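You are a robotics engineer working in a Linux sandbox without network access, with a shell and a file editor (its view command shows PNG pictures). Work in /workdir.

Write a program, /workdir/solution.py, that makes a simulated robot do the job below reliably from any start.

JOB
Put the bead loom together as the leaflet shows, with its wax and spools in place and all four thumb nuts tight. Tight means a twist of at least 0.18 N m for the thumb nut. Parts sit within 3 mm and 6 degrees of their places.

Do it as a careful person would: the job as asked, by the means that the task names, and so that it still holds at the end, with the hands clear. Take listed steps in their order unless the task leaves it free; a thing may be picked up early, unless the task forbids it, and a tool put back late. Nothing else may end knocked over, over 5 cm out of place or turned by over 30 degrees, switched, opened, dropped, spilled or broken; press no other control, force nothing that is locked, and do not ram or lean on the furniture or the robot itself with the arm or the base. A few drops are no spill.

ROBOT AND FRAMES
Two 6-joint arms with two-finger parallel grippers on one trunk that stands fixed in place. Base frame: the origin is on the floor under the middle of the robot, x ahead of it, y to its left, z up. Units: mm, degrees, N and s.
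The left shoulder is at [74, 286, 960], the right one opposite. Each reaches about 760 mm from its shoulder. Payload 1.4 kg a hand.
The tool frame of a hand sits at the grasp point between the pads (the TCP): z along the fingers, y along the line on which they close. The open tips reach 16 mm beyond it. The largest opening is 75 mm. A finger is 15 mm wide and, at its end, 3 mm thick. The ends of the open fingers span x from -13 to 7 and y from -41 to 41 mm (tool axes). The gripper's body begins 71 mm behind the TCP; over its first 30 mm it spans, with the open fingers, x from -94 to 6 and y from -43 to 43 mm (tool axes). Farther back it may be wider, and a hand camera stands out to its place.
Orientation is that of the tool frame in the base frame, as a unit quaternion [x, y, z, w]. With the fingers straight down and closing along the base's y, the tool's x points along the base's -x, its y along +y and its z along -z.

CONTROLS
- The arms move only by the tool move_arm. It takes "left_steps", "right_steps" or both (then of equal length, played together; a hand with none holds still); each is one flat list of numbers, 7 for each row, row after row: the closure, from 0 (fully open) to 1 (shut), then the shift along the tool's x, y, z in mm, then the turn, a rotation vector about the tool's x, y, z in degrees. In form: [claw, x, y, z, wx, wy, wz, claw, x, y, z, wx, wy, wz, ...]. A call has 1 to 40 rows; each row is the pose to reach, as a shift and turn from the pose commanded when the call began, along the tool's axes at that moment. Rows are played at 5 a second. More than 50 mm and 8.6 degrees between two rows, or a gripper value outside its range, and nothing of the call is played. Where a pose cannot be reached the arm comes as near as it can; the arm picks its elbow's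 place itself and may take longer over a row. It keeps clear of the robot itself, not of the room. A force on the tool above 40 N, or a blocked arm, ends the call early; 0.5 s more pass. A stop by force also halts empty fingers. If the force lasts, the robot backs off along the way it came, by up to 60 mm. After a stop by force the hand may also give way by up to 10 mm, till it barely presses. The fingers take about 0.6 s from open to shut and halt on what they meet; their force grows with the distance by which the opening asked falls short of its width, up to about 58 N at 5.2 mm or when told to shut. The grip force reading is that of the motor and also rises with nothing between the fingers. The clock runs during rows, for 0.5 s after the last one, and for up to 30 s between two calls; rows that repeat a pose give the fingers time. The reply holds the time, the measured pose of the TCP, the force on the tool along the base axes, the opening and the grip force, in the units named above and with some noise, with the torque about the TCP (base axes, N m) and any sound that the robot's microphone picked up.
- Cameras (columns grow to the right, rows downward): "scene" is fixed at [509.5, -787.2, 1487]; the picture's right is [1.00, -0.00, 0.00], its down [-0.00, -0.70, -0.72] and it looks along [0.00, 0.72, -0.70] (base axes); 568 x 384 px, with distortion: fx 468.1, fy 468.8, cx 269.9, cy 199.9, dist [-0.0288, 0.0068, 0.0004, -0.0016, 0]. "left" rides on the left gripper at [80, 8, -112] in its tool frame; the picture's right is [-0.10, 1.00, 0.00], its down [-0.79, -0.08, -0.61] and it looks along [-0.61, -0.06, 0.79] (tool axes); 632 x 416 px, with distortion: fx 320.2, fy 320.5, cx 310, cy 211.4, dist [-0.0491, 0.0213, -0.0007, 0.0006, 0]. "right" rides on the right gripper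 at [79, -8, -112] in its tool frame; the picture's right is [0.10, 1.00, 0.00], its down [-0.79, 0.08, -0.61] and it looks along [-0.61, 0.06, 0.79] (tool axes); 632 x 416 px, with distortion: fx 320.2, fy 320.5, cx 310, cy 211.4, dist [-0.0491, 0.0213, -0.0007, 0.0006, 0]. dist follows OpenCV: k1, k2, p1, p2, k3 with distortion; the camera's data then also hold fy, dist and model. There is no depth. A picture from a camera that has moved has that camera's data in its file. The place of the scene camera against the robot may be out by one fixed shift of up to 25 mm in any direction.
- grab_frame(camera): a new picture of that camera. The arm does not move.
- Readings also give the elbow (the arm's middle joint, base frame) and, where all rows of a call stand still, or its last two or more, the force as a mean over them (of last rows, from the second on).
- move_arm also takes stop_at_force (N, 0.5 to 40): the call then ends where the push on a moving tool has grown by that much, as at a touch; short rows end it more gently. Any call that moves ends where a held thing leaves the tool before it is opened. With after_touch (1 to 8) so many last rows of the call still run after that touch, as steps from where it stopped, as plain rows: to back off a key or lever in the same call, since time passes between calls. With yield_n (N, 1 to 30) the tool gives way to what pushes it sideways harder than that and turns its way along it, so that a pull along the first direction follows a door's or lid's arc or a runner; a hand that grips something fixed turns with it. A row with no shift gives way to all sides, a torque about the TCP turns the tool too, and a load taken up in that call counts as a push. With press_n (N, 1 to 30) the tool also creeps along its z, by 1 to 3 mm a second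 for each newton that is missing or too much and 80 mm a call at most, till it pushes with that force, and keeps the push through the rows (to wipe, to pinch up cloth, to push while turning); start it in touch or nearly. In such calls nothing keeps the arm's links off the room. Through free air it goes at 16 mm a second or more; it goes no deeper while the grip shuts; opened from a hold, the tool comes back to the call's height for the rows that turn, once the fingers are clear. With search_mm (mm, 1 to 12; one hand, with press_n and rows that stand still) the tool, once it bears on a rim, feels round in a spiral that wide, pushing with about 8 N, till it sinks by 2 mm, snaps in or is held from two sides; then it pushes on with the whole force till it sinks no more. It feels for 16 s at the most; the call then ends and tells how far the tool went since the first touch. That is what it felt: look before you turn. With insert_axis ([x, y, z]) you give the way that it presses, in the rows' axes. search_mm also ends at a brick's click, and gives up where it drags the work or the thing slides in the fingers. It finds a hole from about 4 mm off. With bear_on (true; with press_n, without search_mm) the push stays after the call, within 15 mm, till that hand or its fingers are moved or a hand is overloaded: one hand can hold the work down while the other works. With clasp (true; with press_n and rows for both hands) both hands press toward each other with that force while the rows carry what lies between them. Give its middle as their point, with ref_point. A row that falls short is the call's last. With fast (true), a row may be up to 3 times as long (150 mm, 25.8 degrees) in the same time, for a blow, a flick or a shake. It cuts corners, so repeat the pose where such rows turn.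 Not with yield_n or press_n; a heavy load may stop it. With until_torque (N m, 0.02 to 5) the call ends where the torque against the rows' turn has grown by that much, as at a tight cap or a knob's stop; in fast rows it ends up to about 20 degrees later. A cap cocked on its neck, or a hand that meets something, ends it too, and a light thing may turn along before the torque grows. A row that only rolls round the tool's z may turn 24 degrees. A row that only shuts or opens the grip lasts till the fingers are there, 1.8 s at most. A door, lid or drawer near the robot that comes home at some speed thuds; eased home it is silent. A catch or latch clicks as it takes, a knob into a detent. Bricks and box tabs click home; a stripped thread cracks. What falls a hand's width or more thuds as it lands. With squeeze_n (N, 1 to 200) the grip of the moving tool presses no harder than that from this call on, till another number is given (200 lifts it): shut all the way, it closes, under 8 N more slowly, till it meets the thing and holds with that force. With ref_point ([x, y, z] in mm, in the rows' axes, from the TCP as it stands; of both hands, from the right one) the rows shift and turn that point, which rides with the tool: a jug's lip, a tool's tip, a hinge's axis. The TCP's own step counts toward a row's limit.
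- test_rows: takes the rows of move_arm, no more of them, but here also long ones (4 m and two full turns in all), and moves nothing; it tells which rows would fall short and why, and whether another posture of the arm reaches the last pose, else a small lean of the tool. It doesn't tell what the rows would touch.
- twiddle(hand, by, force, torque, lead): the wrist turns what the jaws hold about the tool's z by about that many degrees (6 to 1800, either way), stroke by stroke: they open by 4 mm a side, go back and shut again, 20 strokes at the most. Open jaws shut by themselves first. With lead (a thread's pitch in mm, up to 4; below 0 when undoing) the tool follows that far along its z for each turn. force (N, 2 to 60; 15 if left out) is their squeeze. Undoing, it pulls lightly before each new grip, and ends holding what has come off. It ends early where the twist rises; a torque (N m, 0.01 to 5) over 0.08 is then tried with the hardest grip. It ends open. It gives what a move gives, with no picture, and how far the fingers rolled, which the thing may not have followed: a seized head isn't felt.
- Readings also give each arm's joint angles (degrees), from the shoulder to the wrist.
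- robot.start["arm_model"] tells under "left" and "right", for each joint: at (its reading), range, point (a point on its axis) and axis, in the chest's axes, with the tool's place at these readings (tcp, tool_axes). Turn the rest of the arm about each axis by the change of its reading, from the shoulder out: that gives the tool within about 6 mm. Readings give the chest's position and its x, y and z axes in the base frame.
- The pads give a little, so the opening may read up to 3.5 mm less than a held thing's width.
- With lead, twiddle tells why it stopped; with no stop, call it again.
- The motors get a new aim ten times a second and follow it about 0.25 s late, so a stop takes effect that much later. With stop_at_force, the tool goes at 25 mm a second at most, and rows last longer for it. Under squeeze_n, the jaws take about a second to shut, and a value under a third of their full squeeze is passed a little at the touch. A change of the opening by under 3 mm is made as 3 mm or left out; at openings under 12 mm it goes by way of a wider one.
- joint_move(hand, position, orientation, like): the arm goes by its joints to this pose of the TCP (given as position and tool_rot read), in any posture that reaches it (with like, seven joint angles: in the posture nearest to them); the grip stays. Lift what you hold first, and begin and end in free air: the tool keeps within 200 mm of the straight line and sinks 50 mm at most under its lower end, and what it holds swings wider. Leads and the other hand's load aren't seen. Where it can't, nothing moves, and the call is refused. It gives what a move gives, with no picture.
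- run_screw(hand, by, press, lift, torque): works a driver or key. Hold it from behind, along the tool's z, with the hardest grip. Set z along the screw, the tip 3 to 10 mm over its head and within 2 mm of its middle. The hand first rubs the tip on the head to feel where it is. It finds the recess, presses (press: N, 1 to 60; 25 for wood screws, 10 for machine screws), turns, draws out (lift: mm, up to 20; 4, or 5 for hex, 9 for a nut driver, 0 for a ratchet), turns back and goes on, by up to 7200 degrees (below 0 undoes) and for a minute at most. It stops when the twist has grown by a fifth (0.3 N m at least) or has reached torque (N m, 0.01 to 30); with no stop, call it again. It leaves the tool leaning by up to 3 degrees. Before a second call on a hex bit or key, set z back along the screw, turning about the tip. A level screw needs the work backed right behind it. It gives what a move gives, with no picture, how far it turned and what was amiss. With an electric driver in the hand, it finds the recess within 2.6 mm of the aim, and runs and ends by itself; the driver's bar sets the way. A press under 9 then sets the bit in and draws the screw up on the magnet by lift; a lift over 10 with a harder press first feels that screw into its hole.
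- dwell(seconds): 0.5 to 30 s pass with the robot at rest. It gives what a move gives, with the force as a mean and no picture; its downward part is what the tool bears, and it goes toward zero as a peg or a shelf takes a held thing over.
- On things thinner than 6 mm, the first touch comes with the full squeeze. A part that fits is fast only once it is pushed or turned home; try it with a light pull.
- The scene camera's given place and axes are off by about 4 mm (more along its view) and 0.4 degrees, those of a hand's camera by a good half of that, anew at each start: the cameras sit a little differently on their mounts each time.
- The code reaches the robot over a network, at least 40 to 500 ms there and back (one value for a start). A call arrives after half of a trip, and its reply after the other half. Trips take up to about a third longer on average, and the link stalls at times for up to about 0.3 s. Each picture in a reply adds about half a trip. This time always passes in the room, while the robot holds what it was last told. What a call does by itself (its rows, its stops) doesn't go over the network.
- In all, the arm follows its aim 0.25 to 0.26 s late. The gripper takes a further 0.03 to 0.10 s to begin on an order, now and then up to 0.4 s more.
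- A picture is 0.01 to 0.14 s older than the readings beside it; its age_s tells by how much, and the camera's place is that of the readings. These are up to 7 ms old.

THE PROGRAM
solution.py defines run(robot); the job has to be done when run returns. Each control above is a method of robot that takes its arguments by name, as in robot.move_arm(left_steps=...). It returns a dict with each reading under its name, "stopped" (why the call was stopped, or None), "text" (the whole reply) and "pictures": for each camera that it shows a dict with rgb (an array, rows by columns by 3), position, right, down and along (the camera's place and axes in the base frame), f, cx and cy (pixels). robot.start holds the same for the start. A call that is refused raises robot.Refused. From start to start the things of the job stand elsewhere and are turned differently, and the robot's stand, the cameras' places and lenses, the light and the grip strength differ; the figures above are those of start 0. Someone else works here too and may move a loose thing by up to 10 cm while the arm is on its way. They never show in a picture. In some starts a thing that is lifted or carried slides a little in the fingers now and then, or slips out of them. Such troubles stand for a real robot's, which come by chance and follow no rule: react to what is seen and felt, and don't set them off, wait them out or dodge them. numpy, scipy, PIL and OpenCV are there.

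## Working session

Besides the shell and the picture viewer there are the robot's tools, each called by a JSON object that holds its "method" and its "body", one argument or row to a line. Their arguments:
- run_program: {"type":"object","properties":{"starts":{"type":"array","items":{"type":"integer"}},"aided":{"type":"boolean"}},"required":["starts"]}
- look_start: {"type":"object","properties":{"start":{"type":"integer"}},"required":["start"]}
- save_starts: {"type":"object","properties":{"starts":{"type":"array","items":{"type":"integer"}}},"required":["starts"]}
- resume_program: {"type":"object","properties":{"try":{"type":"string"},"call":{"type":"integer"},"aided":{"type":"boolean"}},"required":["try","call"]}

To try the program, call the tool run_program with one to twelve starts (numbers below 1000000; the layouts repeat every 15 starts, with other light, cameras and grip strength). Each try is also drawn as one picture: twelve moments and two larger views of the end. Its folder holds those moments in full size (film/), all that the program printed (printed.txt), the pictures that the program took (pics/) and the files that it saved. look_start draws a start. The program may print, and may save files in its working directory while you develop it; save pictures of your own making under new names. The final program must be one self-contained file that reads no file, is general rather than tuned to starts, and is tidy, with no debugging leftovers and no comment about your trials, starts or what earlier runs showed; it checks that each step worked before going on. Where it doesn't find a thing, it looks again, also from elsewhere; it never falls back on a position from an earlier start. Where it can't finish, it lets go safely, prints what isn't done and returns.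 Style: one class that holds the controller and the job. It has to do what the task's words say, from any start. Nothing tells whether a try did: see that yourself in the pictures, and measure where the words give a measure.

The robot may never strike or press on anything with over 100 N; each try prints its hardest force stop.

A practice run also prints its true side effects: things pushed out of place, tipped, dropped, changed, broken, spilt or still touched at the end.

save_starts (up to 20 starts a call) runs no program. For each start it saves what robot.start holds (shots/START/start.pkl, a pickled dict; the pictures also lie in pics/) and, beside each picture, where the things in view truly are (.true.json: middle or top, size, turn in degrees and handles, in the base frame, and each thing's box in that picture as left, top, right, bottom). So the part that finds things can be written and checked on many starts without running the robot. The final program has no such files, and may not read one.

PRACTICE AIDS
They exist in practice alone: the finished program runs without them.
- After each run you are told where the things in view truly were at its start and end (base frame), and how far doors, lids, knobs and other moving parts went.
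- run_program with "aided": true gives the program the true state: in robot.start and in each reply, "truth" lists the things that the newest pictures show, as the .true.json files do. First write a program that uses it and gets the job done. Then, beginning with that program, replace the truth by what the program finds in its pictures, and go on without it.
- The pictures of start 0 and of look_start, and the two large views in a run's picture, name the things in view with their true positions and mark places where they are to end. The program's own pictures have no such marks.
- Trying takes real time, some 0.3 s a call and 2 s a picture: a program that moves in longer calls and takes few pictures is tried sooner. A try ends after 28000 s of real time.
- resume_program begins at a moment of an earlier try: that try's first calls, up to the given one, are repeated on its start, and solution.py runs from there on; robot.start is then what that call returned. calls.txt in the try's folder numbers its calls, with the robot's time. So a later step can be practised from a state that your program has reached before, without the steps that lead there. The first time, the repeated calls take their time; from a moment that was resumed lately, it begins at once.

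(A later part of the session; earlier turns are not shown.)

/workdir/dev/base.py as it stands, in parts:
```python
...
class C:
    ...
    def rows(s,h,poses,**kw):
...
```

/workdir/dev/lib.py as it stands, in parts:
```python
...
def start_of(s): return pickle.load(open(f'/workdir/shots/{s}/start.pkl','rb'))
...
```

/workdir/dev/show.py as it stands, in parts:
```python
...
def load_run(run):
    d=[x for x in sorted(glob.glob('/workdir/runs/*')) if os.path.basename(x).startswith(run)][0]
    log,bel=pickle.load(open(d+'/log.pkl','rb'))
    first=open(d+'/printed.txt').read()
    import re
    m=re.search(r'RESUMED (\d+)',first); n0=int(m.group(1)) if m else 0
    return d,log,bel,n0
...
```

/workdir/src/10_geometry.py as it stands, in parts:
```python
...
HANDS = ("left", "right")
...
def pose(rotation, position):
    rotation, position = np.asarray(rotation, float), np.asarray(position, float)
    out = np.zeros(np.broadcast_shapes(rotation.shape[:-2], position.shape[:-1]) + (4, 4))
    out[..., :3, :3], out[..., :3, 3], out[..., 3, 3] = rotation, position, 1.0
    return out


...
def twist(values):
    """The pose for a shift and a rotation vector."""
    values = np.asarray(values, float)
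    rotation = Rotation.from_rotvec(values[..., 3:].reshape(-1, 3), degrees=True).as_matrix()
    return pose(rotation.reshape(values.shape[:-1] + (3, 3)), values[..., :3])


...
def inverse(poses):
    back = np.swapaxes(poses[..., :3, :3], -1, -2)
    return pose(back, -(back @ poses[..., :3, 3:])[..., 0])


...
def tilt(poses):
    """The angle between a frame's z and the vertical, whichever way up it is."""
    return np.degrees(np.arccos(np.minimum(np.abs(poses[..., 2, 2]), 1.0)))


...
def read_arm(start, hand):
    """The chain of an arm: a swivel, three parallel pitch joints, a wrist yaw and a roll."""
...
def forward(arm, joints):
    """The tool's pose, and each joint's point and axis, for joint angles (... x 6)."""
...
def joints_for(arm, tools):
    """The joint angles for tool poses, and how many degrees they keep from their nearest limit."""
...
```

```bash
cd /workdir && cut -c1-250 runs/019_start5/printed.txt | grep -v "^\[.*    load" | head -150
```

```text
RESUMED 376
[376 0s] CHECKPOINT nut
[376 0s] TAKE nut right cost 1.1 lean 0 grip [-3.  0. 22.] askew  at [ 318. -128.  740.] -> seat [-80. -50.] true ([316.0, -134.0, 748.0], 73.0, 0)
        align 0.47 -> 0.58 [ 0.8 -0.3  0.2  0.   0.1  0.4] 379
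[382 652s]   reached bed58 res81 nut67 nut71 err [0.1 0.9 0.5]
[385 657s]   taken, width 26.0 ([318.0, -135.0, 791.0], 73.0, 1)
      [17] move_arm None ['the right tool went since the first touch: [0.1, 0.2, 0.2]']
[393 686s] SEARCH [2.0, 0, 0] 5 took 18.399999999999977 None [-2.2  4.   4.1] a3.1 F [-2.7, -1.7, 7.7]
[394 686s] [([470.0, -133.0, 784.0], -102.0, 0)]
Setback: the hand bears on something.
[399 698s]       settled in 3 F [-0.7, -0.4, -1.8]
        align 0.49 -> 0.61 [-0.1 -0.7 -0.4  0.2  0.2  0.6] 403
[404 706s]       down shake 0.0 [ 1.9 -1.1  6.4] a0.5 F [2.9, 0.7, 0.2] ([349.0, -84.0, 755.0], 79.0, 2)
[405 708s]       down shake 0.0 [ 0.3 -0.1  3.6] a0.4 F [0.1, 0.5, 0.4] ([348.0, -84.0, 752.0], 79.0, 2)
[406 708s]       down shake 0.0 [0.7 0.1 0.4] a0.4 F [1.2, 0.7, 1.4] ([348.0, -84.0, 749.0], 79.0, 2)
        align 0.49 -> 0.60 [ 0.4 -0.9  0.2 -0.3 -0.1  0.4] 478
[409 711s]   released bed55 res77 nut64 nut69 ([348.0, -84.0, 748.0], 79.0, 0) bed [([470.0, -133.0, 784.0], -102.0, 0)]
[409 711s] CHECKPOINT nut
[409 711s] TAKE nut right cost 1.1 lean 0 grip [-3.  0. 22.] askew  at [300. -33. 740.] -> seat [-80. -50.] true ([299.0, -40.0, 748.0], 18.0, 0)
[415 721s]   reached bed68 res54 nut71 nut77 err [-0.1  0.7  1.8]
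[418 725s]   taken, width 26.0 ([299.0, -41.0, 791.0], 18.0, 0)
        align 0.49 -> 0.69 [1.5 2.2 0.7 0.1 0.1 0.1] 599
[423 734s]       down shake 0.0 [ 0.5 -0.6 12.5] a0.4 F [1.1, 0.7, 0.7] ([439.0, -44.0, 844.0], 24.0, 1)
[424 735s]       down shake 0.0 [ 0.9 -0.5  7.4] a0.5 F [-2.6, -1.0, -0.8] ([439.0, -44.0, 838.0], 24.0, 2)
[425 736s]       down shake 0.0 [0.1 0.2 3.8] a0.4 F [0.5, 0.3, 1.2] ([439.0, -44.0, 835.0], 24.0, 2)
[426 737s]       down shake 0.0 [ 0.  -0.5  3.3] a0.6 F [0.4, 1.1, 2.7] ([439.0, -44.0, 835.0], 24.0, 2)
[427 740s]       down shake 0.8833333333333334 [ 1.2 -0.4 -0.7] a0.4 F [-1.8, -0.9, -0.5] ([438.0, -45.0, 830.0], 25.0, 0)
[431 743s]   released bed61 res80 nut65 nut70 ([438.0, -44.0, 830.0], 25.0, 0) bed [([470.0, -133.0, 784.0], -102.0, 0)]
[431 743s] CHECKPOINT nut
[431 743s] TIGHTEN ([438.0, -44.0, 830.0], 25.0, 0)
[440 757s]     stroke right rows 15 run free True T [0.06, 0.11, 0.12] F [9.7, 3.6, -0.3] w 25.5 z 821.6 0.0 ([438.0, -44.0, 830.0], 144.0, 0) [([470.0, -133.0, 784.0], -103.0, 0)]
[449 771s]     stroke right rows 15 run free True T [-0.22, -0.04, 0.12] F [9.4, 5.4, 2.7] w 25.2 z 821.1 240.0 ([439.0, -44.0, 829.0], -96.0, 0) [([470.0, -133.0, 784.0], -103.0, 0)]
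[458 785s]     stroke right rows 15 run free True T [-0.07, 0.0, 0.16] F [5.0, 1.3, 2.4] w 25.2 z 820.5 480.0 ([439.0, -44.0, 828.0], 24.0, 0) [([470.0, -133.0, 784.0], -103.0, 0)]
[466 797s]     stroke right rows 15 run free True T [0.14, -0.08, 0.12] F [8.7, 2.8, 0.2] w 25.5 z 819.9 720.0 ([439.0, -44.0, 828.0], 144.0, 0) [([470.0, -133.0, 784.0], -103.0, 0)]
[474 810s]     stroke right rows 15 run free True T [0.03, 0.01, 0.1] F [-4.5, -2.3, 1.1] w 25.5 z 819.4 960.0 ([439.0, -44.0, 827.0], -96.0, 0) [([470.0, -133.0, 784.0], -103.0, 0)]
[482 824s]     stroke right rows 15 run free True T [-0.07, -0.29, 0.11] F [2.0, 0.7, 1.5] w 25.5 z 818.6 1200.0 ([438.0, -44.0, 826.0], 24.0, 0) [([470.0, -133.0, 784.0], -103.0, 0)]
[490 837s]     stroke right rows 15 run free True T [-0.2, 0.37, 0.12] F [11.4, 6.5, 0.3] w 25.5 z 818.0 1440.0 ([438.0, -44.0, 826.0], 144.0, 0) [([470.0, -133.0, 784.0], -103.0, 0)]
[498 850s]     stroke right rows 15 run free True T [-0.11, -0.08, 0.12] F [-1.0, -0.3, 0.6] w 25.5 z 817.3 1680.0 ([438.0, -44.0, 825.0], -96.0, 0) [([470.0, -133.0, 784.0], -103.0, 0)]
[507 864s]     stroke right rows 15 run free True T [-0.2, 0.06, 0.24] F [7.4, 4.0, 1.9] w 25.5 z 816.6 1920.0 ([439.0, -44.0, 824.0], 25.0, 0) [([470.0, -133.0, 784.0], -103.0, 0)]
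      [139] move_arm stopped in row 3 (right hand): the torque grew by the amount asked; the commanded pose is now the measured one ['stopped in row 3 (right hand): the torque grew by the amount asked; the commanded pose is now the measured one']
[515 874s]     stroke right rows 15 run free False T [0.14, -0.23, -0.09] F [2.5, 1.8, 2.1] w 25.5 z 815.9 2160.0 ([439.0, -44.0, 824.0], 2.0, 0) [([470.0, -133.0, 784.0], -103.0, 0)]
[522 883s]     stroke right rows 7 LAST free True T [0.17, -0.13, 0.3] F [-11.3, -9.3, -0.3] w 25.2 z 815.9 2180.0 ([438.0, -44.0, 824.0], -2.0, 0) [([470.0, -133.0, 784.0], -103.0, 0)]
[525 885s]   tightened 2232.0 ([438.0, -44.0, 824.0], -2.0, 0) PAST SEAT 27.0 bed [([470.0, -133.0, 784.0], -103.0, 0)]
[525 885s] CHECKPOINT nut
[525 885s] TAKE nut right cost 1.1 lean 0 grip [-3.  0. 22.] askew  at [ 331. -419.  740.] -> seat [80. 50.] true ([328.0, -423.0, 748.0], 82.0, 0)
[529 896s]       settled in 2 F [-0.8, 0.9, -0.1]
[532 898s]   reached nut70 nut68 nut70 err [ 0.8 -0.1 -0.1]
[535 902s]   taken, width 25.5 ([328.0, -425.0, 791.0], 82.0, 0)
[540 911s]       down shake 0.0 [-0.6  0.8 10.7] a0.3 F [-1.5, 0.2, 0.0] ([504.0, -221.0, 841.0], 148.0, 1)
[541 912s]       down shake 0.0 [-0.   0.8  7.9] a0.3 F [-0.1, 0.0, 1.8] ([503.0, -222.0, 839.0], 148.0, 1)
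[542 913s]       down shake 0.0 [ 0.5 -1.3  3.9] a0.2 F [0.9, 0.2, 0.7] ([502.0, -222.0, 835.0], 148.0, 1)
[543 914s]       down shake 0.0 [ 0.6 -0.7  1.2] a0.3 F [-1.0, 0.0, 0.8] ([501.0, -222.0, 832.0], 148.0, 1)
[546 917s]   released bed60 nut67 nut66 ([501.0, -222.0, 830.0], 148.0, 0) bed [([470.0, -133.0, 784.0], -103.0, 0)]
[546 917s] CHECKPOINT nut
[546 917s] TIGHTEN ([501.0, -222.0, 830.0], 148.0, 0)
[555 930s]     stroke right rows 15 run free True T [-0.08, 0.25, 0.16] F [10.2, 0.2, 1.0] w 25.5 z 823.1 0.0 ([501.0, -222.0, 830.0], -89.0, 0) [([470.0, -133.0, 784.0], -103.0, 0)]
[563 942s]     stroke right rows 15 run free True T [-0.17, 0.03, 0.1] F [8.5, 0.6, 0.4] w 25.5 z 822.2 236.0 ([501.0, -222.0, 829.0], 32.0, 0) [([470.0, -133.0, 784.0], -103.0, 0)]
[571 955s]     stroke right rows 15 run free True T [-0.05, 0.35, 0.11] F [12.1, 1.3, 0.5] w 25.5 z 821.2 472.0 ([502.0, -222.0, 828.0], 155.0, 0) [([470.0, -133.0, 784.0], -102.0, 0)]
[579 967s]     stroke right rows 15 run free True T [-0.14, 0.21, 0.12] F [11.8, 1.0, 0.1] w 25.8 z 820.7 708.0 ([502.0, -222.0, 828.0], -81.0, 0) [([470.0, -133.0, 784.0], -102.0, 0)]
[586 979s]     stroke right rows 15 run free True T [-0.14, 0.27, 0.13] F [10.8, 2.0, -1.9] w 26.0 z 820.0 944.0 ([502.0, -222.0, 827.0], 44.0, 0) [([470.0, -133.0, 784.0], -102.0, 0)]
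[593 990s]     stroke right rows 15 run free True T [-0.07, 0.26, 0.14] F [10.5, 1.5, 0.0] w 25.8 z 819.4 1180.0 ([502.0, -222.0, 826.0], 169.0, 0) [([470.0, -133.0, 784.0], -102.0, 0)]
[600 1002s]     stroke right rows 15 run free True T [-0.02, -0.37, 0.09] F [-5.8, -0.5, 0.4] w 25.5 z 818.8 1416.0 ([502.0, -222.0, 826.0], -62.0, 0) [([470.0, -133.0, 784.0], -102.0, 0)]
[608 1014s]     stroke right rows 15 run free True T [-0.09, 0.43, 0.09] F [11.9, 0.8, 1.5] w 25.0 z 818.0 1652.0 ([502.0, -222.0, 825.0], 60.0, 0) [([470.0, -133.0, 784.0], -102.0, 0)]
[616 1026s]     stroke right rows 15 run free True T [-0.02, 0.31, 0.11] F [6.6, 0.5, 0.1] w 25.5 z 817.5 1888.0 ([502.0, -222.0, 825.0], -178.0, 0) [([470.0, -133.0, 784.0], -102.0, 0)]
      [246] move_arm stopped in row 4 (right hand): the torque grew by the amount asked; the commanded pose is now the measured one ['stopped in row 4 (right hand): the torque grew by the amount asked; the commanded pose is now the measured one']
[622 1035s]     stroke right rows 15 run free False T [-0.06, -0.02, 0.01] F [3.1, 1.4, 2.3] w 25.5 z 816.8 2124.0 ([502.0, -222.0, 824.0], 133.0, 0) [([470.0, -133.0, 784.0], -102.0, 0)]
[628 1042s]     stroke right rows 7 LAST free True T [-0.05, -0.09, 0.34] F [-4.2, -1.7, 0.1] w 25.2 z 816.6 2168.0 ([502.0, -222.0, 824.0], 119.0, 0) [([471.0, -133.0, 784.0], -102.0, 0)]
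[631 1045s]   tightened 2224.0 ([502.0, -222.0, 824.0], 119.0, 0) PAST SEAT 29.0 bed [([471.0, -133.0, 784.0], -102.0, 0)]
[631 1045s] CHECKPOINT nut
[631 1045s] TAKE nut right cost 1.0 lean 0 grip [-3.  0. 22.] askew  at [ 310. -306.  740.] -> seat [ 80. -50.] true ([308.0, -311.0, 748.0], -92.0, 0)
[637 1055s]   reached bed70 nut69 err [-0.5  1.   0.5]
[640 1059s]   taken, width 26.0 ([306.0, -312.0, 791.0], -92.0, 0)
[645 1069s]       down shake 0.0 [-1.8  0.1  9.5] a0.4 F [4.0, 0.5, 0.4] ([406.0, -202.0, 841.0], 11.0, 1)
[646 1070s]       down shake 0.0 [-1.   1.   5.7] a0.4 F [2.5, 0.7, 0.6] ([407.0, -201.0, 838.0], 11.0, 1)
[647 1071s]       down shake 0.0 [-0.3  0.3  3.4] a0.4 F [2.3, 1.4, 3.7] ([406.0, -202.0, 836.0], 11.0, 1)
[648 1072s]       down shake 0.0 [-0.7 -0.1  2.6] a0.3 F [1.6, 1.8, 2.8] ([405.0, -201.0, 835.0], 11.0, 1)
[649 1074s]       down shake 0.8833333333333334 [-1.6 -1.3 -1.5] a0.5 F [0.6, 0.4, 0.8] ([405.0, -200.0, 830.0], 10.0, 0)
[653 1078s]   released bed57 res78 nut73 nut73 ([405.0, -200.0, 830.0], 10.0, 0) bed [([471.0, -133.0, 784.0], -102.0, 0)]
[653 1078s] CHECKPOINT nut
[653 1078s] TIGHTEN ([405.0, -200.0, 830.0], 10.0, 0)
[662 1092s]     stroke right rows 15 run free True T [-0.07, -0.24, 0.09] F [2.7, 0.5, 1.1] w 25.5 z 822.1 0.0 ([405.0, -200.0, 830.0], 129.0, 0) [([471.0, -133.0, 784.0], -102.0, 0)]
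[670 1105s]     stroke right rows 15 run free True T [-0.14, 0.13, 0.11] F [9.5, 0.6, 0.4] w 25.5 z 821.5 240.0 ([405.0, -201.0, 829.0], -112.0, 0) [([471.0, -133.0, 784.0], -102.0, 0)]
[678 1118s]     stroke right rows 15 run free True T [-0.13, 0.15, 0.09] F [6.9, 0.3, 0.4] w 25.5 z 820.8 480.0 ([405.0, -201.0, 828.0], 5.0, 0) [([471.0, -133.0, 784.0], -102.0, 0)]
[686 1132s]     stroke right rows 15 run free True T [-0.06, 0.41, 0.1] F [9.3, 2.1, 0.1] w 25.5 z 820.2 720.0 ([405.0, -201.0, 828.0], 125.0, 0) [([470.0, -133.0, 784.0], -102.0, 0)]
[694 1145s]     stroke right rows 15 run free True T [-0.05, 0.15, 0.1] F [7.1, 0.5, -0.9] w 25.2 z 819.6 960.0 ([405.0, -201.0, 827.0], -116.0, 0) [([470.0, -133.0, 784.0], -102.0, 0)]
[702 1158s]     stroke right rows 15 run free True T [-0.13, -0.27, 0.13] F [0.7, 0.2, 0.0] w 25.5 z 818.9 1200.0 ([405.0, -201.0, 826.0], 4.0, 0) [([470.0, -133.0, 784.0], -102.0, 0)]
[710 1171s]     stroke right rows 15 run free True T [-0.14, -0.2, 0.12] F [4.2, 0.5, 0.0] w 25.5 z 818.2 1440.0 ([405.0, -201.0, 826.0], 124.0, 0) [([470.0, -133.0, 784.0], -102.0, 0)]
[718 1184s]     stroke right rows 15 run free True T [-0.08, -0.07, 0.06] F [2.7, 0.4, 0.6] w 25.2 z 817.6 1680.0 ([405.0, -201.0, 825.0], -117.0, 0) [([470.0, -133.0, 784.0], -102.0, 0)]
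[726 1198s]     stroke right rows 15 run free True T [-0.13, -0.18, 0.19] F [-3.4, -0.6, -1.0] w 25.5 z 816.9 1920.0 ([405.0, -201.0, 824.0], 5.0, 0) [([470.0, -133.0, 784.0], -102.0, 0)]
      [356] move_arm stopped in row 3 (right hand): the torque grew by the amount asked; the commanded pose is now the measured one ['stopped in row 3 (right hand): the torque grew by the amount asked; the commanded pose is now the measured one']
[732 1206s]     stroke right rows 15 run free False T [-0.07, 0.04, -0.13] F [2.5, 1.8, 1.3] w 25.2 z 816.3 2160.0 ([405.0, -201.0, 824.0], -12.0, 0) [([470.0, -133.0, 784.0], -102.0, 0)]
[738 1214s]     stroke right rows 7 LAST free True T [0.0, 0.06, 0.44] F [-3.4, -2.1, 0.1] w 25.2 z 816.3 2172.0 ([405.0, -201.0, 824.0], -16.0, 0) [([470.0, -133.0, 784.0], -102.0, 0)]
[741 1216s]   tightened 2224.0 ([405.0, -201.0, 824.0], -16.0, 0) PAST SEAT 26.0 bed [([470.0, -133.0, 784.0], -102.0, 0)]
[741 1216s] CHECKPOINT nut
[741 1216s] TAKE nut right cost 1.5 lean 20 grip [-6.  0. 23.] askew  at [350. -78. 740.] -> seat [-80.  50.] true ([439.0, -44.0, 824.0], -2.0, 0)
        align 0.49 -> 0.69 [-1.8  1.2  2.4 -0.1 -0.1 -0.3] 483
[745 1225s]       settled in 2 F [-1.5, -0.7, -0.2]
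[748 1228s]   reached bed67 res82 nut72 err [-0.4  1.  -0.3]
[751 1232s]   taken, width 25.5 ([344.0, -87.0, 791.0], 79.0, 1)
[758 1244s]       down shake 0.0 [-1.1 -0.2  9.6] a0.3 F [3.4, 1.8, 0.5] ([537.0, -65.0, 840.0], 43.0, 1)
[759 1245s]       down shake 0.0 [-1.   1.4  6. ] a0.5 F [0.9, 0.5, 1.0] ([538.0, -65.0, 837.0], 43.0, 1)
[760 1246s]       down shake 0.0 [ 0.3 -0.1 -0.3] a0.3 F [2.6, 1.9, 0.6] ([536.0, -66.0, 830.0], 43.0, 0)
[763 1249s]   released bed49 res81 nut65 ([536.0, -66.0, 830.0], 43.0, 0) bed [([470.0, -133.0, 784.0], -102.0, 0)]
[763 1249s] CHECKPOINT nut
[763 1249s] TIGHTEN ([536.0, -66.0, 830.0], 43.0, 0)
        align 0.50 -> 0.67 [ 1.2 -0.6  0.7 -0.1  0.4  0.1] 626
[767 1259s]       settled in 2 F [0.9, -0.4, 0.2]
[773 1267s]     stroke right rows 9 run free True T [0.1, -0.07, 0.08] F [-3.1, 0.1, 0.3] w 25.5 z 822.8 0.0 ([536.0, -66.0, 830.0], -89.0, 0) [([470.0, -133.0, 784.0], -102.0, 0)]
[780 1274s]   tightened 136.0 ([536.0, -66.0, 830.0], -90.0, 0) PAST SEAT 133.0 bed [([470.0, -133.0, 784.0], -102.0, 0)]
Setback: the hand missed a nut.
[782 1278s] CHECKPOINT nut
[782 1278s] TIGHTEN ([536.0, -66.0, 830.0], -90.0, 0)
        align 0.50 -> 0.67 [ 1.7 -0.5  0.1 -0.   0.1  0.1] 626
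[786 1285s]       settled in 2 F [2.4, 0.4, -0.6]
[792 1293s]     stroke right rows 9 run free True T [0.16, -0.04, 0.16] F [-15.5, -10.9, -0.2] w 25.8 z 822.5 136.0 ([536.0, -66.0, 830.0], 134.0, 0) [([470.0, -133.0, 784.0], -102.0, 0)]
[799 1301s]   tightened 272.0 ([536.0, -66.0, 830.0], 133.0, 0) PAST SEAT 137.0 bed [([470.0, -133.0, 784.0], -102.0, 0)]
Setback: the hand missed a nut.
[801 1304s] CHECKPOINT nut
[801 1304s] TIGHTEN ([536.0, -66.0, 830.0], 133.0, 0)
[806 1313s]       settled in 3 F [1.3, 0.8, -0.3]
[812 1321s]     stroke right rows 9 run free True T [0.19, -0.14, 0.14] F [-14.6, -9.3, -0.1] w 25.5 z 822.0 272.0 ([536.0, -66.0, 829.0], -1.0, 0) [([470.0, -133.0, 784.0], -102.0, 0)]
[819 1329s]   tightened 408.0 ([536.0, -66.0, 829.0], -1.0, 0) PAST SEAT 134.0 bed [([470.0, -133.0, 784.0], -102.0, 0)]
Setback: the hand missed a nut.
[821 1333s] CHECKPOINT nut
[821 1333s] TIGHTEN ([536.0, -66.0, 829.0], -2.0, 0)
[830 1343s]   tightened 408.0 ([536.0, -66.0, 829.0], -2.0, 0) PAST SEAT 0.0 bed [([470.0, -133.0, 784.0], -102.0, 0)]
Setback: the hand missed a nut.
[832 1347s] CHECKPOINT nut
[832 1347s] TIGHTEN ([536.0, -66.0, 829.0], -3.0, 0)
[837 1357s]       settled in 3 F [-16.0, -5.2, -1.7]
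[842 1364s]     stroke right rows 10 run free True T [0.11, -0.03, 0.1] F [-7.6, -5.3, 0.3] w 25.0 z 821.5 408.0 ([536.0, -66.0, 829.0], -150.0, 0) [([470.0, -133.0, 784.0], -102.0, 0)]
[849 1375s]     stroke right rows 10 run free True T [0.08, -0.11, 0.13] F [-12.9, -9.8, -0.6] w 25.2 z 821.1 556.0 ([536.0, -66.0, 828.0], 61.0, 0) [([470.0, -133.0, 784.0], -102.0, 0)]
[856 1383s]   tightened 704.0 ([536.0, -66.0, 828.0], 59.0, 0) PAST SEAT -62.0 bed [([470.0, -133.0, 784.0], -102.0, 0)]
Setback: the hand missed a nut.
[859 1389s]       settled in 2 F [1.6, 0.9, 0.9]
[859 1389s] CHECKPOINT nut
[859 1389s] TIGHTEN ([536.0, -66.0, 828.0], 57.0, 0)
[868 1402s]     stroke right rows 9 run free True T [0.19, -0.19, 0.12] F [-15.1, -9.3, 0.3] w 25.5 z 820.5 704.0 ([536.0, -65.0, 828.0], -88.0, 0) [([470.0, -133.0, 784.0], -102.0, 0)]
[874 1413s]     stroke right rows 9 run free True T [0.06, -0.02, 0.14] F [-12.5, -9.5, -2.3] w 25.8 z 820.1 848.0 ([536.0, -65.0, 828.0], 129.0, 0) [([470.0, -133.0, 784.0], -102.0, 0)]
      [504] move_arm stopped in row 1 (right hand): the held thing left the tool; the commanded pose is now the measured one ['stopped in row 1 (right hand): the held thing left the tool; the commanded pose is now the measured one']
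[881 1420s]   tightened 992.0 ([536.0, -65.0, 828.0], 131.0, 0) PAST SEAT -74.0 bed [([470.0, -133.0, 784.0], -102.0, 0)]
Setback: the hand missed a nut.
[884 1428s]       settled in 2 F [14.7, 5.1, 1.1]
[884 1428s] CHECKPOINT nut
[884 1428s] TIGHTEN ([536.0, -65.0, 828.0], 131.0, 0)
[892 1440s]     stroke right rows 9 run free True T [0.24, -0.14, 0.12] F [-14.3, -8.7, 0.5] w 25.8 z 819.5 992.0 ([536.0, -65.0, 827.0], -12.0, 0) [([470.0, -133.0, 784.0], -102.0, 0)]
[899 1452s]     stroke right rows 9 run free True T [0.03, 0.17, 0.12] F [12.3, 7.6, 2.0] w 25.0 z 819.3 1136.0 ([536.0, -65.0, 827.0], -155.0, 0) [([470.0, -133.0, 784.0], -102.0, 0)]
[906 1462s]     stroke right rows 9 run free True T [0.0, 0.17, 0.17] F [4.5, 1.9, -1.8] w 25.2 z 819.0 1280.0 ([536.0, -65.0, 826.0], 61.0, 0) [([470.0, -133.0, 784.0], -102.0, 0)]
[913 1470s]   tightened 1424.0 ([536.0, -65.0, 826.0], 64.0, 0) PAST SEAT 67.0 bed [([470.0, -133.0, 784.0], -102.0, 0)]
Setback: the hand missed a nut.
```

```bash
cd /workdir/dev && cat > lg.py <<'EOF'
"""lg.py run a b : calls a..b"""
from show import *
d,log,bel,n0=load_run(sys.argv[1])
for i in range(int(sys.argv[2])-n0,int(sys.argv[3])-n0+1):
    name,k,r=log[i]
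    if name!='move_arm': print(i+n0,name,k); continue
    h='left' if 'left_steps' in k else 'right'; rows=np.array(k[h+'_steps']).reshape(-1,7)
    T=pose(Rotation.from_quat(r[h+'_tool_rot']).as_matrix(),r[h+'_position'])
    print(i+n0,f"{r['clock']:.1f}",h[0],len(rows),rows[-1].round(1),{a:b for a,b in k.items() if 'steps' not in a},'pos',r[h+'_position'],'tilt %.0f'%tilt(T),'w',r[h+'_grip_width'],'gf',r[h+'_grasp_force'],'F',r[h+'_contact_force'],'J',np.delete(np.array(r[h+'_joint angles']),2).round(),r['stopped'] or '')
EOF
python3 lg.py 019 764 800; python3 show.py 019 767,775,786,794 1.4
```

```text
764 1253.5 r 12 [  0.5   0.  -12.   22.7 -23.    1.3 -59.6] {} pos [543.3, -68.8, 876.0] tilt 22 w 38.5 gf 0.0 F [-12.8, -4.7, -1.9] J [ 24.  64.  29.  75.  71. -66.] 
765 grab_frame {'camera': 'right'}
766 1257.0 r 8 [ 0.5  3.3 -1.3  3.8 -0.   0.4  0. ] {} pos [545.9, -69.8, 868.6] tilt 21 w 38.5 gf 0.1 F [13.3, 4.4, 1.2] J [ 24.  66.  27.  76.  71. -66.] 
767 1259.2 r 8 [ 0.5  1.5  1.3  1.7 -0.3  0.   0.3] {} pos [545.0, -70.0, 867.6] tilt 21 w 38.5 gf 0.1 F [0.9, -0.4, 0.2] J [ 24.  66.  27.  76.  71. -66.] 
768 grab_frame {'camera': 'right'}
769 1260.9 r 2 [ 0.5  4.9  4.6 10.7 -0.4  0.1  0. ] {} pos [536.6, -70.2, 849.3] tilt 21 w 38.5 gf 0.1 F [-12.8, -4.3, -1.4] J [ 24.  64.  36.  71.  71. -66.] 
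770 1261.8 r 1 [ 0.5 -1.  -2.3 -4.   0.   0.   0. ] {} pos [540.9, -70.5, 859.9] tilt 21 w 38.5 gf 0.1 F [-2.2, -1.0, 0.1] J [ 24.  64.  34.  72.  71. -66.] 
771 1262.6 r 1 [0.5 1.9 0.7 3.6 0.  0.  0. ] {} pos [538.1, -71.1, 852.3] tilt 21 w 38.5 gf 0.0 F [3.8, 1.4, 0.5] J [ 24.  64.  36.  71.  71. -66.] 
772 1264.1 r 2 [1. 0. 0. 0. 0. 0. 0.] {'squeeze_n': 46.0} pos [538.0, -72.0, 850.2] tilt 21 w 25.5 gf 45.4 F [3.7, 2.0, 0.2] J [ 24.  63.  37.  70.  71. -66.] 
773 1266.6 r 9 [  1.  -14.2   5.1   6.9  46.   -2.3 127.9] {'until_torque': 0.24, 'fast': True} pos [532.4, -55.0, 849.4] tilt 20 w 25.5 gf 44.5 F [-3.1, 0.1, 0.3] J [ 28.  62.  40.  69. 107.  72.] 
774 1268.8 r 7 [   0.5  -11.8   -7.8    2.   -46.3    2.3 -128. ] {'fast': True} pos [537.9, -71.2, 852.1] tilt 21 w 38.5 gf 0.0 F [-16.8, -6.1, -2.6] J [ 24.  62.  39.  69.  71. -66.] 
775 grab_frame {'camera': 'right'}
776 1270.7 r 1 [ 0.5 -1.3 -0.8  0.4 -0.2  0.  -0. ] {} pos [541.4, -68.9, 856.7] tilt 22 w 38.5 gf 0.1 F [-14.7, -6.8, -0.9] J [ 24.  63.  35.  71.  71. -66.] 
777 1271.5 r 1 [0.5 0.5 2.1 1.7 0.  0.  0. ] {} pos [535.9, -70.8, 845.6] tilt 21 w 38.5 gf 0.1 F [6.7, 3.1, 1.0] J [ 24.  63.  38.  70.  71. -66.] 
778 1272.4 r 1 [ 0.5 -4.  -1.5 -4.8  0.   0.   0. ] {} pos [541.1, -69.0, 861.4] tilt 21 w 38.5 gf 0.0 F [-15.1, -6.8, -2.6] J [ 24.  64.  33.  73.  71. -66.] 
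779 1274.3 r 2 [1. 0. 0. 0. 0. 0. 0.] {'squeeze_n': 46.0} pos [540.9, -68.6, 863.2] tilt 21 w 0.0 gf 40.1 F [-3.2, -2.0, 0.1] J [ 24.  64.  33.  73.  71. -66.] 
780 grab_frame {'camera': 'scene'}
781 1275.9 r 2 [0.8 0.  0.  0.  0.  0.  0. ] {} pos [542.1, -68.7, 863.6] tilt 21 w 12.0 gf 0.0 F [-3.9, -2.1, -0.1] J [ 24.  64.  32.  73.  71. -66.] 
782 1278.2 r 8 [ 0.8  0.4 -5.3 -6.2  0.7 -0.1  0.2] {} pos [545.7, -68.8, 865.9] tilt 22 w 12.0 gf 0.0 F [4.2, 0.4, 0.9] J [ 24.  67.  26.  76.  71. -66.] 
783 1279.3 r 1 [ 0.5  1.8  3.1  2.8 -0.5  0.1 -0.2] {} pos [543.0, -69.6, 861.1] tilt 21 w 38.0 gf 0.0 F [1.1, 0.8, 0.0] J [ 24.  66.  30.  74.  71. -66.] 
784 grab_frame {'camera': 'right'}
785 1282.6 r 8 [ 0.5  1.4 -1.6 -1.6  0.2  0.1  0.1] {} pos [541.6, -72.9, 858.1] tilt 21 w 38.0 gf 0.0 F [4.1, 1.6, -0.4] J [ 24.  65.  31.  74.  71. -66.] 
786 1284.8 r 8 [ 0.5 -2.3 -1.7 -3.1  0.4 -0.1 -0.1] {} pos [545.2, -70.9, 865.5] tilt 21 w 38.0 gf 0.1 F [2.4, 0.4, -0.6] J [ 24.  66.  27.  76.  71. -66.] 
787 grab_frame {'camera': 'right'}
788 1286.6 r 2 [ 0.5  2.7  5.   9.5 -0.3  0.2 -0.1] {} pos [537.2, -70.1, 851.9] tilt 21 w 38.0 gf 0.1 F [-9.4, -2.6, -1.7] J [ 24.  63.  38.  70.  71. -66.] 
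789 1287.5 r 1 [ 0.5 -0.8 -0.8 -1.3  0.   0.   0. ] {} pos [539.8, -69.6, 857.4] tilt 22 w 38.0 gf 0.1 F [-3.3, -1.2, -0.3] J [ 24.  63.  37.  70.  71. -66.] 
790 1288.3 r 1 [0.5 1.2 1.2 2.5 0.  0.  0. ] {} pos [537.2, -69.6, 851.4] tilt 21 w 38.0 gf 0.0 F [5.9, 2.0, 0.1] J [ 24.  62.  38.  70.  71. -66.] 
791 1289.8 r 2 [1. 0. 0. 0. 0. 0. 0.] {'squeeze_n': 46.0} pos [538.5, -70.4, 856.0] tilt 21 w 25.8 gf 46.0 F [-1.0, 0.5, 0.3] J [ 24.  63.  37.  70.  71. -66.] 
792 1293.1 r 9 [  1.  -12.9   3.4   5.3  46.3  -2.3 127.9] {'until_torque': 0.24, 'fast': True} pos [534.0, -55.8, 854.8] tilt 21 w 25.8 gf 46.5 F [-15.5, -10.9, -0.2] J [ 29.  62.  38.  70. 108.  72.] 
793 1295.3 r 7 [   0.5  -11.3   -7.6    2.   -46.4    2.3 -127.9] {'fast': True} pos [537.1, -68.2, 857.3] tilt 21 w 37.8 gf 0.1 F [-15.1, -5.7, -2.0] J [ 24.  61.  40.  69.  71. -66.] 
794 grab_frame {'camera': 'right'}
795 1297.2 r 1 [ 0.5 -0.2 -2.5 -0.  -0.2  0.   0. ] {} pos [541.4, -69.7, 859.5] tilt 21 w 37.8 gf 0.1 F [7.6, 4.0, -0.1] J [ 24.  63.  35.  71.  71. -66.] 
796 1298.0 r 1 [0.5 1.2 2.1 4.7 0.  0.  0. ] {} pos [536.0, -70.0, 845.9] tilt 21 w 37.8 gf 0.0 F [5.7, 3.2, -0.1] J [ 24.  63.  38.  69.  71. -66.] 
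797 1298.9 r 1 [ 0.5 -3.2 -1.4 -4.9  0.   0.   0. ] {} pos [541.7, -69.0, 859.8] tilt 21 w 37.8 gf 0.1 F [-15.4, -5.9, -2.4] J [ 24.  63.  35.  71.  71. -66.] 
798 1300.6 r 2 [1. 0. 0. 0. 0. 0. 0.] {'squeeze_n': 46.0} pos [540.4, -68.8, 862.2] tilt 21 w 0.0 gf 39.4 F [-14.8, -6.9, -1.5] J [ 24.  64.  34.  72.  71. -66.] 
799 grab_frame {'camera': 'scene'}
800 1302.0 r 2 [0.8 0.  0.  0.  0.  0.  0. ] {} pos [541.6, -67.8, 863.0] tilt 22 w 12.0 gf 0.0 F [-2.1, -1.1, 0.3] J [ 24.  64.  33.  72.  71. -66.] 
```

View /workdir/v/a.png

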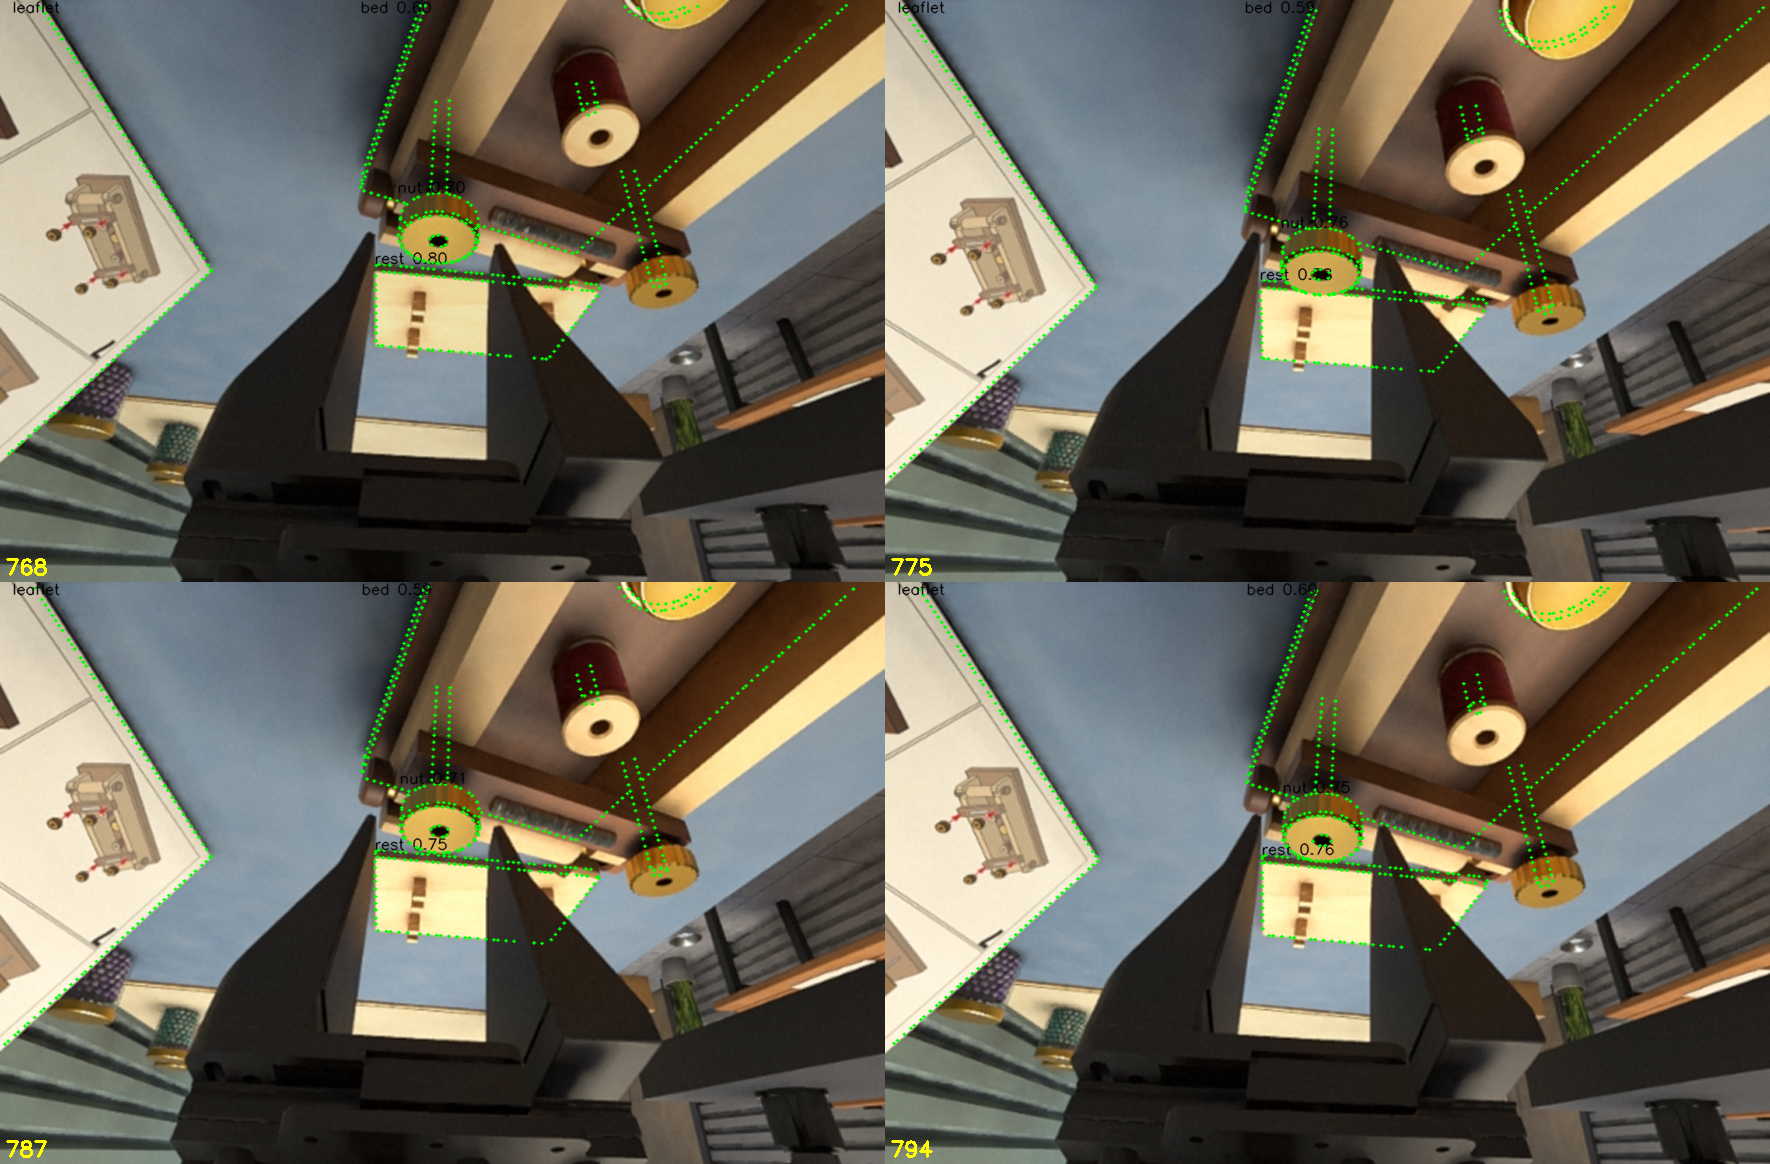

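```bash
cd /workdir/dev && cat > j4.py <<'EOF'
from show import *
from scipy.optimize import least_squares
def series(run):
    d,log,bel,n0=load_run(run)
    arms={h:read_arm(start_of(5),h) for h in HANDS}
    if n0:
        ck=pickle.load(open('/workdir/runs/015_start5/ck_376.pkl','rb')); aims=dict(ck['aims']); arms=ck['world'].arms
    rd=lambda r,h: pose(Rotation.from_quat(r[h+'_tool_rot']).as_matrix(),r[h+'_position'])
    if not n0: aims={h:rd(log[0][2],h) for h in HANDS}
    out=[]; prev=log[0][2]
    for i,(name,k,r) in enumerate(log[1:],1):
        if name!='move_arm': continue
        h='left' if 'left_steps' in k else 'right'; rows=np.array(k[h+'_steps']).reshape(-1,7)
        A=aims[h]@twist(rows[:,1:]); a0=aims[h]; aims[h]=A[-1]
        if r['stopped'] or 'press_n' in k or 'out of reach' in r['text']: aims[h]=rd(r,h)
        elif r[h+'_grip_width']>29 and np.abs(rows[:,1:]).max()>0.01:
            arm=arms[h]; out.append(Record(i=i+n0,arm=arm,h=h,c0=joints_for(arm,a0)[0],c=joints_for(arm,A)[0],q0=joints_for(arm,rd(prev,h))[0],q=joints_for(arm,rd(r,h))[0],A=A[-1],R=rd(r,h),R0=rd(prev,h),a0=a0))
        prev=r
    return out
if __name__=='__main__':
    S=[s for s in series('019')+series('018') if s.h=='right']
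    def pred(s,p):
        q=s.q0
        for c in s.c: q=np.clip(q,c+p[6:]-p[:6],c+p[6:]+p[:6])
        return q
    few=[s for s in S if len(s.c)<=2]
    f=lambda p:np.concatenate([np.r_[(forward(s.arm,pred(s,p))[0]@inverse(forward(s.arm,s.q)[0]))[:3,:3].ravel()[[1,2,5]]*100,forward(s.arm,pred(s,p))[0][:3,3]-forward(s.arm,s.q)[0][:3,3]] for s in few[::2]])
    p=least_squares(f,np.r_[[.3]*6,[0]*6],loss='soft_l1').x; print(p)
    for lo,hi in ((0,42),(42,60),(60,80),(80,180)):
      for nm,G in (('few',few),('shake',[s for s in S if len(s.c)==8]),('long',[s for s in S if len(s.c)>8])):
        g=[s for s in G if lo<s.q[2]<=hi]
        if not g: continue
        raw=np.array([s.R[:3,3]-s.A[:3,3] for s in g]); inc=np.array([(s.R-s.R0)[:3,3]-(s.A-s.a0)[:3,3] for s in g])
        mod=np.array([(forward(s.arm,s.q)[0]-forward(s.arm,pred(s,p))[0])[:3,3] for s in g])
        print(lo,hi,nm,len(g),'raw mean',raw.mean(0),'sd',raw.std(0),'incremental rms',np.sqrt((inc**2).mean(0)),'model mean',mod.mean(0),'sd',mod.std(0))
    for s in S:
        if 764<=s.i<=800 and s in series.__dict__.get('x',S[:len(S)//2+60]): print(s.i,len(s.c),'dc',s.c[-1]-s.c0,'dq',s.q-s.q0,'q-c',s.q-s.c[-1],(s.R-s.A)[:3,3])
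EOF
python3 j4.py 2>&1 | tail -50
```

```text
[ 0.25  1.54  0.83  0.79  4.    0.75  0.13  1.31 -0.26  0.35 -3.67 -0.27]
0 42 few 39 raw mean [-3.38  2.52 -2.37] sd [1.96 1.38 3.41] incremental rms [2.56 1.   5.38] model mean [-1.47  0.22  0.33] sd [1.68 1.75 5.09]
0 42 shake 14 raw mean [-3.09  2.95 -1.82] sd [0.95 0.96 2.33] incremental rms [1.77 1.26 4.09] model mean [-1.09  0.78  1.7 ] sd [1.09 0.97 4.33]
0 42 long 10 raw mean [-2.08  0.97 -1.09] sd [1.44 1.33 1.99] incremental rms [0.92 1.43 3.58] model mean [ 0.94 -0.72 10.68] sd [1.72 1.23 5.98]
42 60 few 75 raw mean [-2.    1.66 -0.19] sd [1.44 1.58 2.96] incremental rms [2.1  1.07 4.15] model mean [-0.96 -0.16 -0.36] sd [1.55 1.09 3.71]
42 60 shake 20 raw mean [ -4.97   0.5  -14.09] sd [ 1.95  1.15 13.18] incremental rms [1.16 2.28 3.68] model mean [ -2.57  -2.08 -11.32] sd [ 1.43  1.56 11.21]
42 60 long 23 raw mean [-1.61  0.73 -0.49] sd [2.   2.25 1.56] incremental rms [1.58 1.92 3.08] model mean [0.72 0.99 5.78] sd [2.94 1.36 6.63]
60 80 shake 11 raw mean [ 0.09 -0.91 -3.3 ] sd [1.15 1.2  1.96] incremental rms [1.15 2.69 3.06] model mean [ 5.03  0.08 10.48] sd [1.69 1.14 4.02]
60 80 long 12 raw mean [ 0.02 -0.56 -5.43] sd [1.76 1.36 6.13] incremental rms [1.05 1.58 3.12] model mean [4.83 0.34 9.34] sd [1.52 1.52 5.75]
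80 180 few 142 raw mean [-1.79  0.48 -6.31] sd [ 3.26  1.33 10.04] incremental rms [0.84 0.83 1.38] model mean [ 0.31 -0.3  -0.47] sd [1.01 0.95 2.55]
80 180 shake 18 raw mean [-0.85 -0.55 -1.23] sd [1.68 0.7  1.06] incremental rms [0.84 0.89 1.71] model mean [-1.41 -1.42 -0.07] sd [2.54 0.89 1.6 ]
80 180 long 32 raw mean [ 0.19 -1.   -1.4 ] sd [2.79 1.49 3.74] incremental rms [1.91 1.34 3.27] model mean [-2.16 -2.68  0.17] sd [4.46 3.62 4.6 ]
764 12 dc [ -2.97  17.89 -30.38  25.94 -18.86 -65.44] dq [ -2.77  16.85 -29.64  25.81 -18.52 -65.51] q-c [ 0.37 -1.45  2.53 -0.82 -0.28 -0.63] [-4.13  2.73  1.4 ]
766 8 dc [-0.13  0.53 -0.02 -0.31  0.3  -0.14] dq [-0.06  1.69 -1.68  0.36  0.45 -0.33] q-c [ 0.44 -0.3   0.87 -0.16 -0.14 -0.82] [-3.01  3.41 -1.33]
767 8 dc [-0.07 -0.19  0.85 -0.28 -0.12  0.1 ] dq [-0.02  0.2  -0.19  0.25 -0.11  0.27] q-c [ 0.49  0.1  -0.17  0.38 -0.13 -0.64] [-2.67  4.05 -0.16]
769 2 dc [ 0.1  -2.65  7.88 -4.8  -0.03 -0.  ] dq [ 0.3  -2.65  9.25 -5.18 -0.14 -0.08] q-c [ 0.69  0.1   1.2  -0.01 -0.24 -0.72] [-6.93  4.5  -6.51]
770 1 dc [-0.14  1.5  -3.86  2.41 -0.03 -0.15] dq [-0.21 -0.1  -2.12  1.11  0.01 -0.03] q-c [ 0.62 -1.5   2.94 -1.32 -0.21 -0.61] [-4.83  4.67 -0.06]
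771 1 dc [-0.02 -0.75  2.4  -1.64 -0.   -0.02] dq [ 0.01  0.03  1.6  -0.81 -0.17 -0.03] q-c [ 0.65 -0.72  2.14 -0.48 -0.37 -0.61] [-7.08  4.52 -3.55]
774 7 dc [  -4.63   -0.7     0.98   -0.94  -37.64 -138.46] dq [  -4.57    0.11   -0.75    0.24  -36.22 -137.86] q-c [ 0.42 -1.07  2.96 -1.51 -0.2  -0.5 ] [-4.63  2.69 -4.02]
776 1 dc [ 0.08  1.21 -2.38  1.33 -0.06  0.  ] dq [ 0.07  1.55 -4.    2.11 -0.03 -0.2 ] q-c [ 0.41 -0.73  1.34 -0.73 -0.17 -0.7 ] [-1.94  3.61  0.48]
777 1 dc [ 0.1  -1.17  2.68 -1.54  0.02  0.11] dq [ 0.07 -0.38  3.13 -1.4   0.06  0.01] q-c [ 0.37  0.06  1.79 -0.59 -0.13 -0.81] [-5.42  1.56 -8.85]
778 1 dc [ 0.15  1.57 -4.42  2.8   0.03  0.15] dq [-0.05  0.78 -4.99  2.96  0.    0.08] q-c [ 0.18 -0.73  1.22 -0.43 -0.16 -0.88] [-1.56  1.33  0.94]
783 1 dc [ 0.05 -1.16  3.   -1.32 -0.07 -0.29] dq [ 0.02 -1.2   3.42 -1.66 -0.09 -0.31] q-c [ 0.4   0.66 -0.9   0.62 -0.26 -0.73] [-1.82  3.9  -1.79]
785 8 dc [-0.2   0.48 -1.18  0.68  0.16 -0.06] dq [-0.25 -0.61  1.83 -0.68  0.04 -0.09] q-c [ 0.36 -0.43  2.11 -0.74 -0.37 -0.77] [-4.75  2.52 -5.81]
786 8 dc [ 0.07  0.66 -2.13  1.06  0.12  0.05] dq [ 0.06  1.44 -4.45  2.21  0.07  0.11] q-c [ 0.35  0.34 -0.21  0.4  -0.42 -0.71] [-2.77  3.51 -2.16]
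788 2 dc [ 0.31 -2.82  7.78 -4.7   0.08  0.12] dq [ 0.4  -3.92 10.71 -6.22 -0.05  0.23] q-c [ 0.45 -0.75  2.72 -1.12 -0.54 -0.6 ] [-6.17  3.36 -5.78]
789 1 dc [ 0.    0.57 -1.44  0.88  0.    0.  ] dq [-0.08 -0.1  -0.99  0.4  -0.07 -0.21] q-c [ 0.36 -1.42  3.18 -1.6  -0.61 -0.81] [-4.27  3.53 -1.79]
790 1 dc [ 0.02 -0.8   2.2  -1.4   0.    0.02] dq [ 0.12 -0.06  1.42 -0.77  0.02  0.1 ] q-c [ 0.46 -0.67  2.4  -0.96 -0.59 -0.73] [-5.82  3.77 -4.99]
793 7 dc [  -4.61   -0.67    0.89   -0.92  -37.74 -138.33] dq [  -4.38   -0.69    0.79   -0.79  -37.13 -137.69] q-c [ 0.65 -1.45  2.88 -1.44 -0.15 -0.56] [-4.79  4.77 -0.3 ]
795 1 dc [-0.11  1.86 -3.67  2.   -0.08 -0.12] dq [-0.36  1.69 -3.75  2.01 -0.08 -0.02] q-c [ 0.4  -1.62  2.8  -1.44 -0.14 -0.46] [-2.96  3.05  1.69]
796 1 dc [ 0.14 -1.26  3.54 -2.34  0.03  0.15] dq [ 0.18 -0.01  2.99 -1.63 -0.06  0.13] q-c [ 0.44 -0.38  2.25 -0.74 -0.23 -0.48] [-6.38  2.18 -7.08]
797 1 dc [ 0.07  1.28 -3.79  2.49  0.01  0.08] dq [-0.13  0.32 -3.66  1.98  0.05 -0.16] q-c [ 0.23 -1.33  2.38 -1.25 -0.19 -0.72] [-1.89  1.92  1.07]
Traceback (most recent call last):
  File "/workdir/dev/j4.py", line 37, in <module>
    if 764<=s.i<=800 and s in series.__dict__.get('x',S[:len(S)//2+60]): print(s.i,len(s.c),'dc',s.c[-1]-s.c0,'dq',s.q-s.q0,'q-c',s.q-s.c[-1],(s.R-s.A)[:3,3])
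                         ^^^^^^^^^^^^^^^^^^^^^^^^^^^^^^^^^^^^^^^^^^^^^^
ValueError: The truth value of an array with more than one element is ambiguous. Use a.any() or a.all()
```

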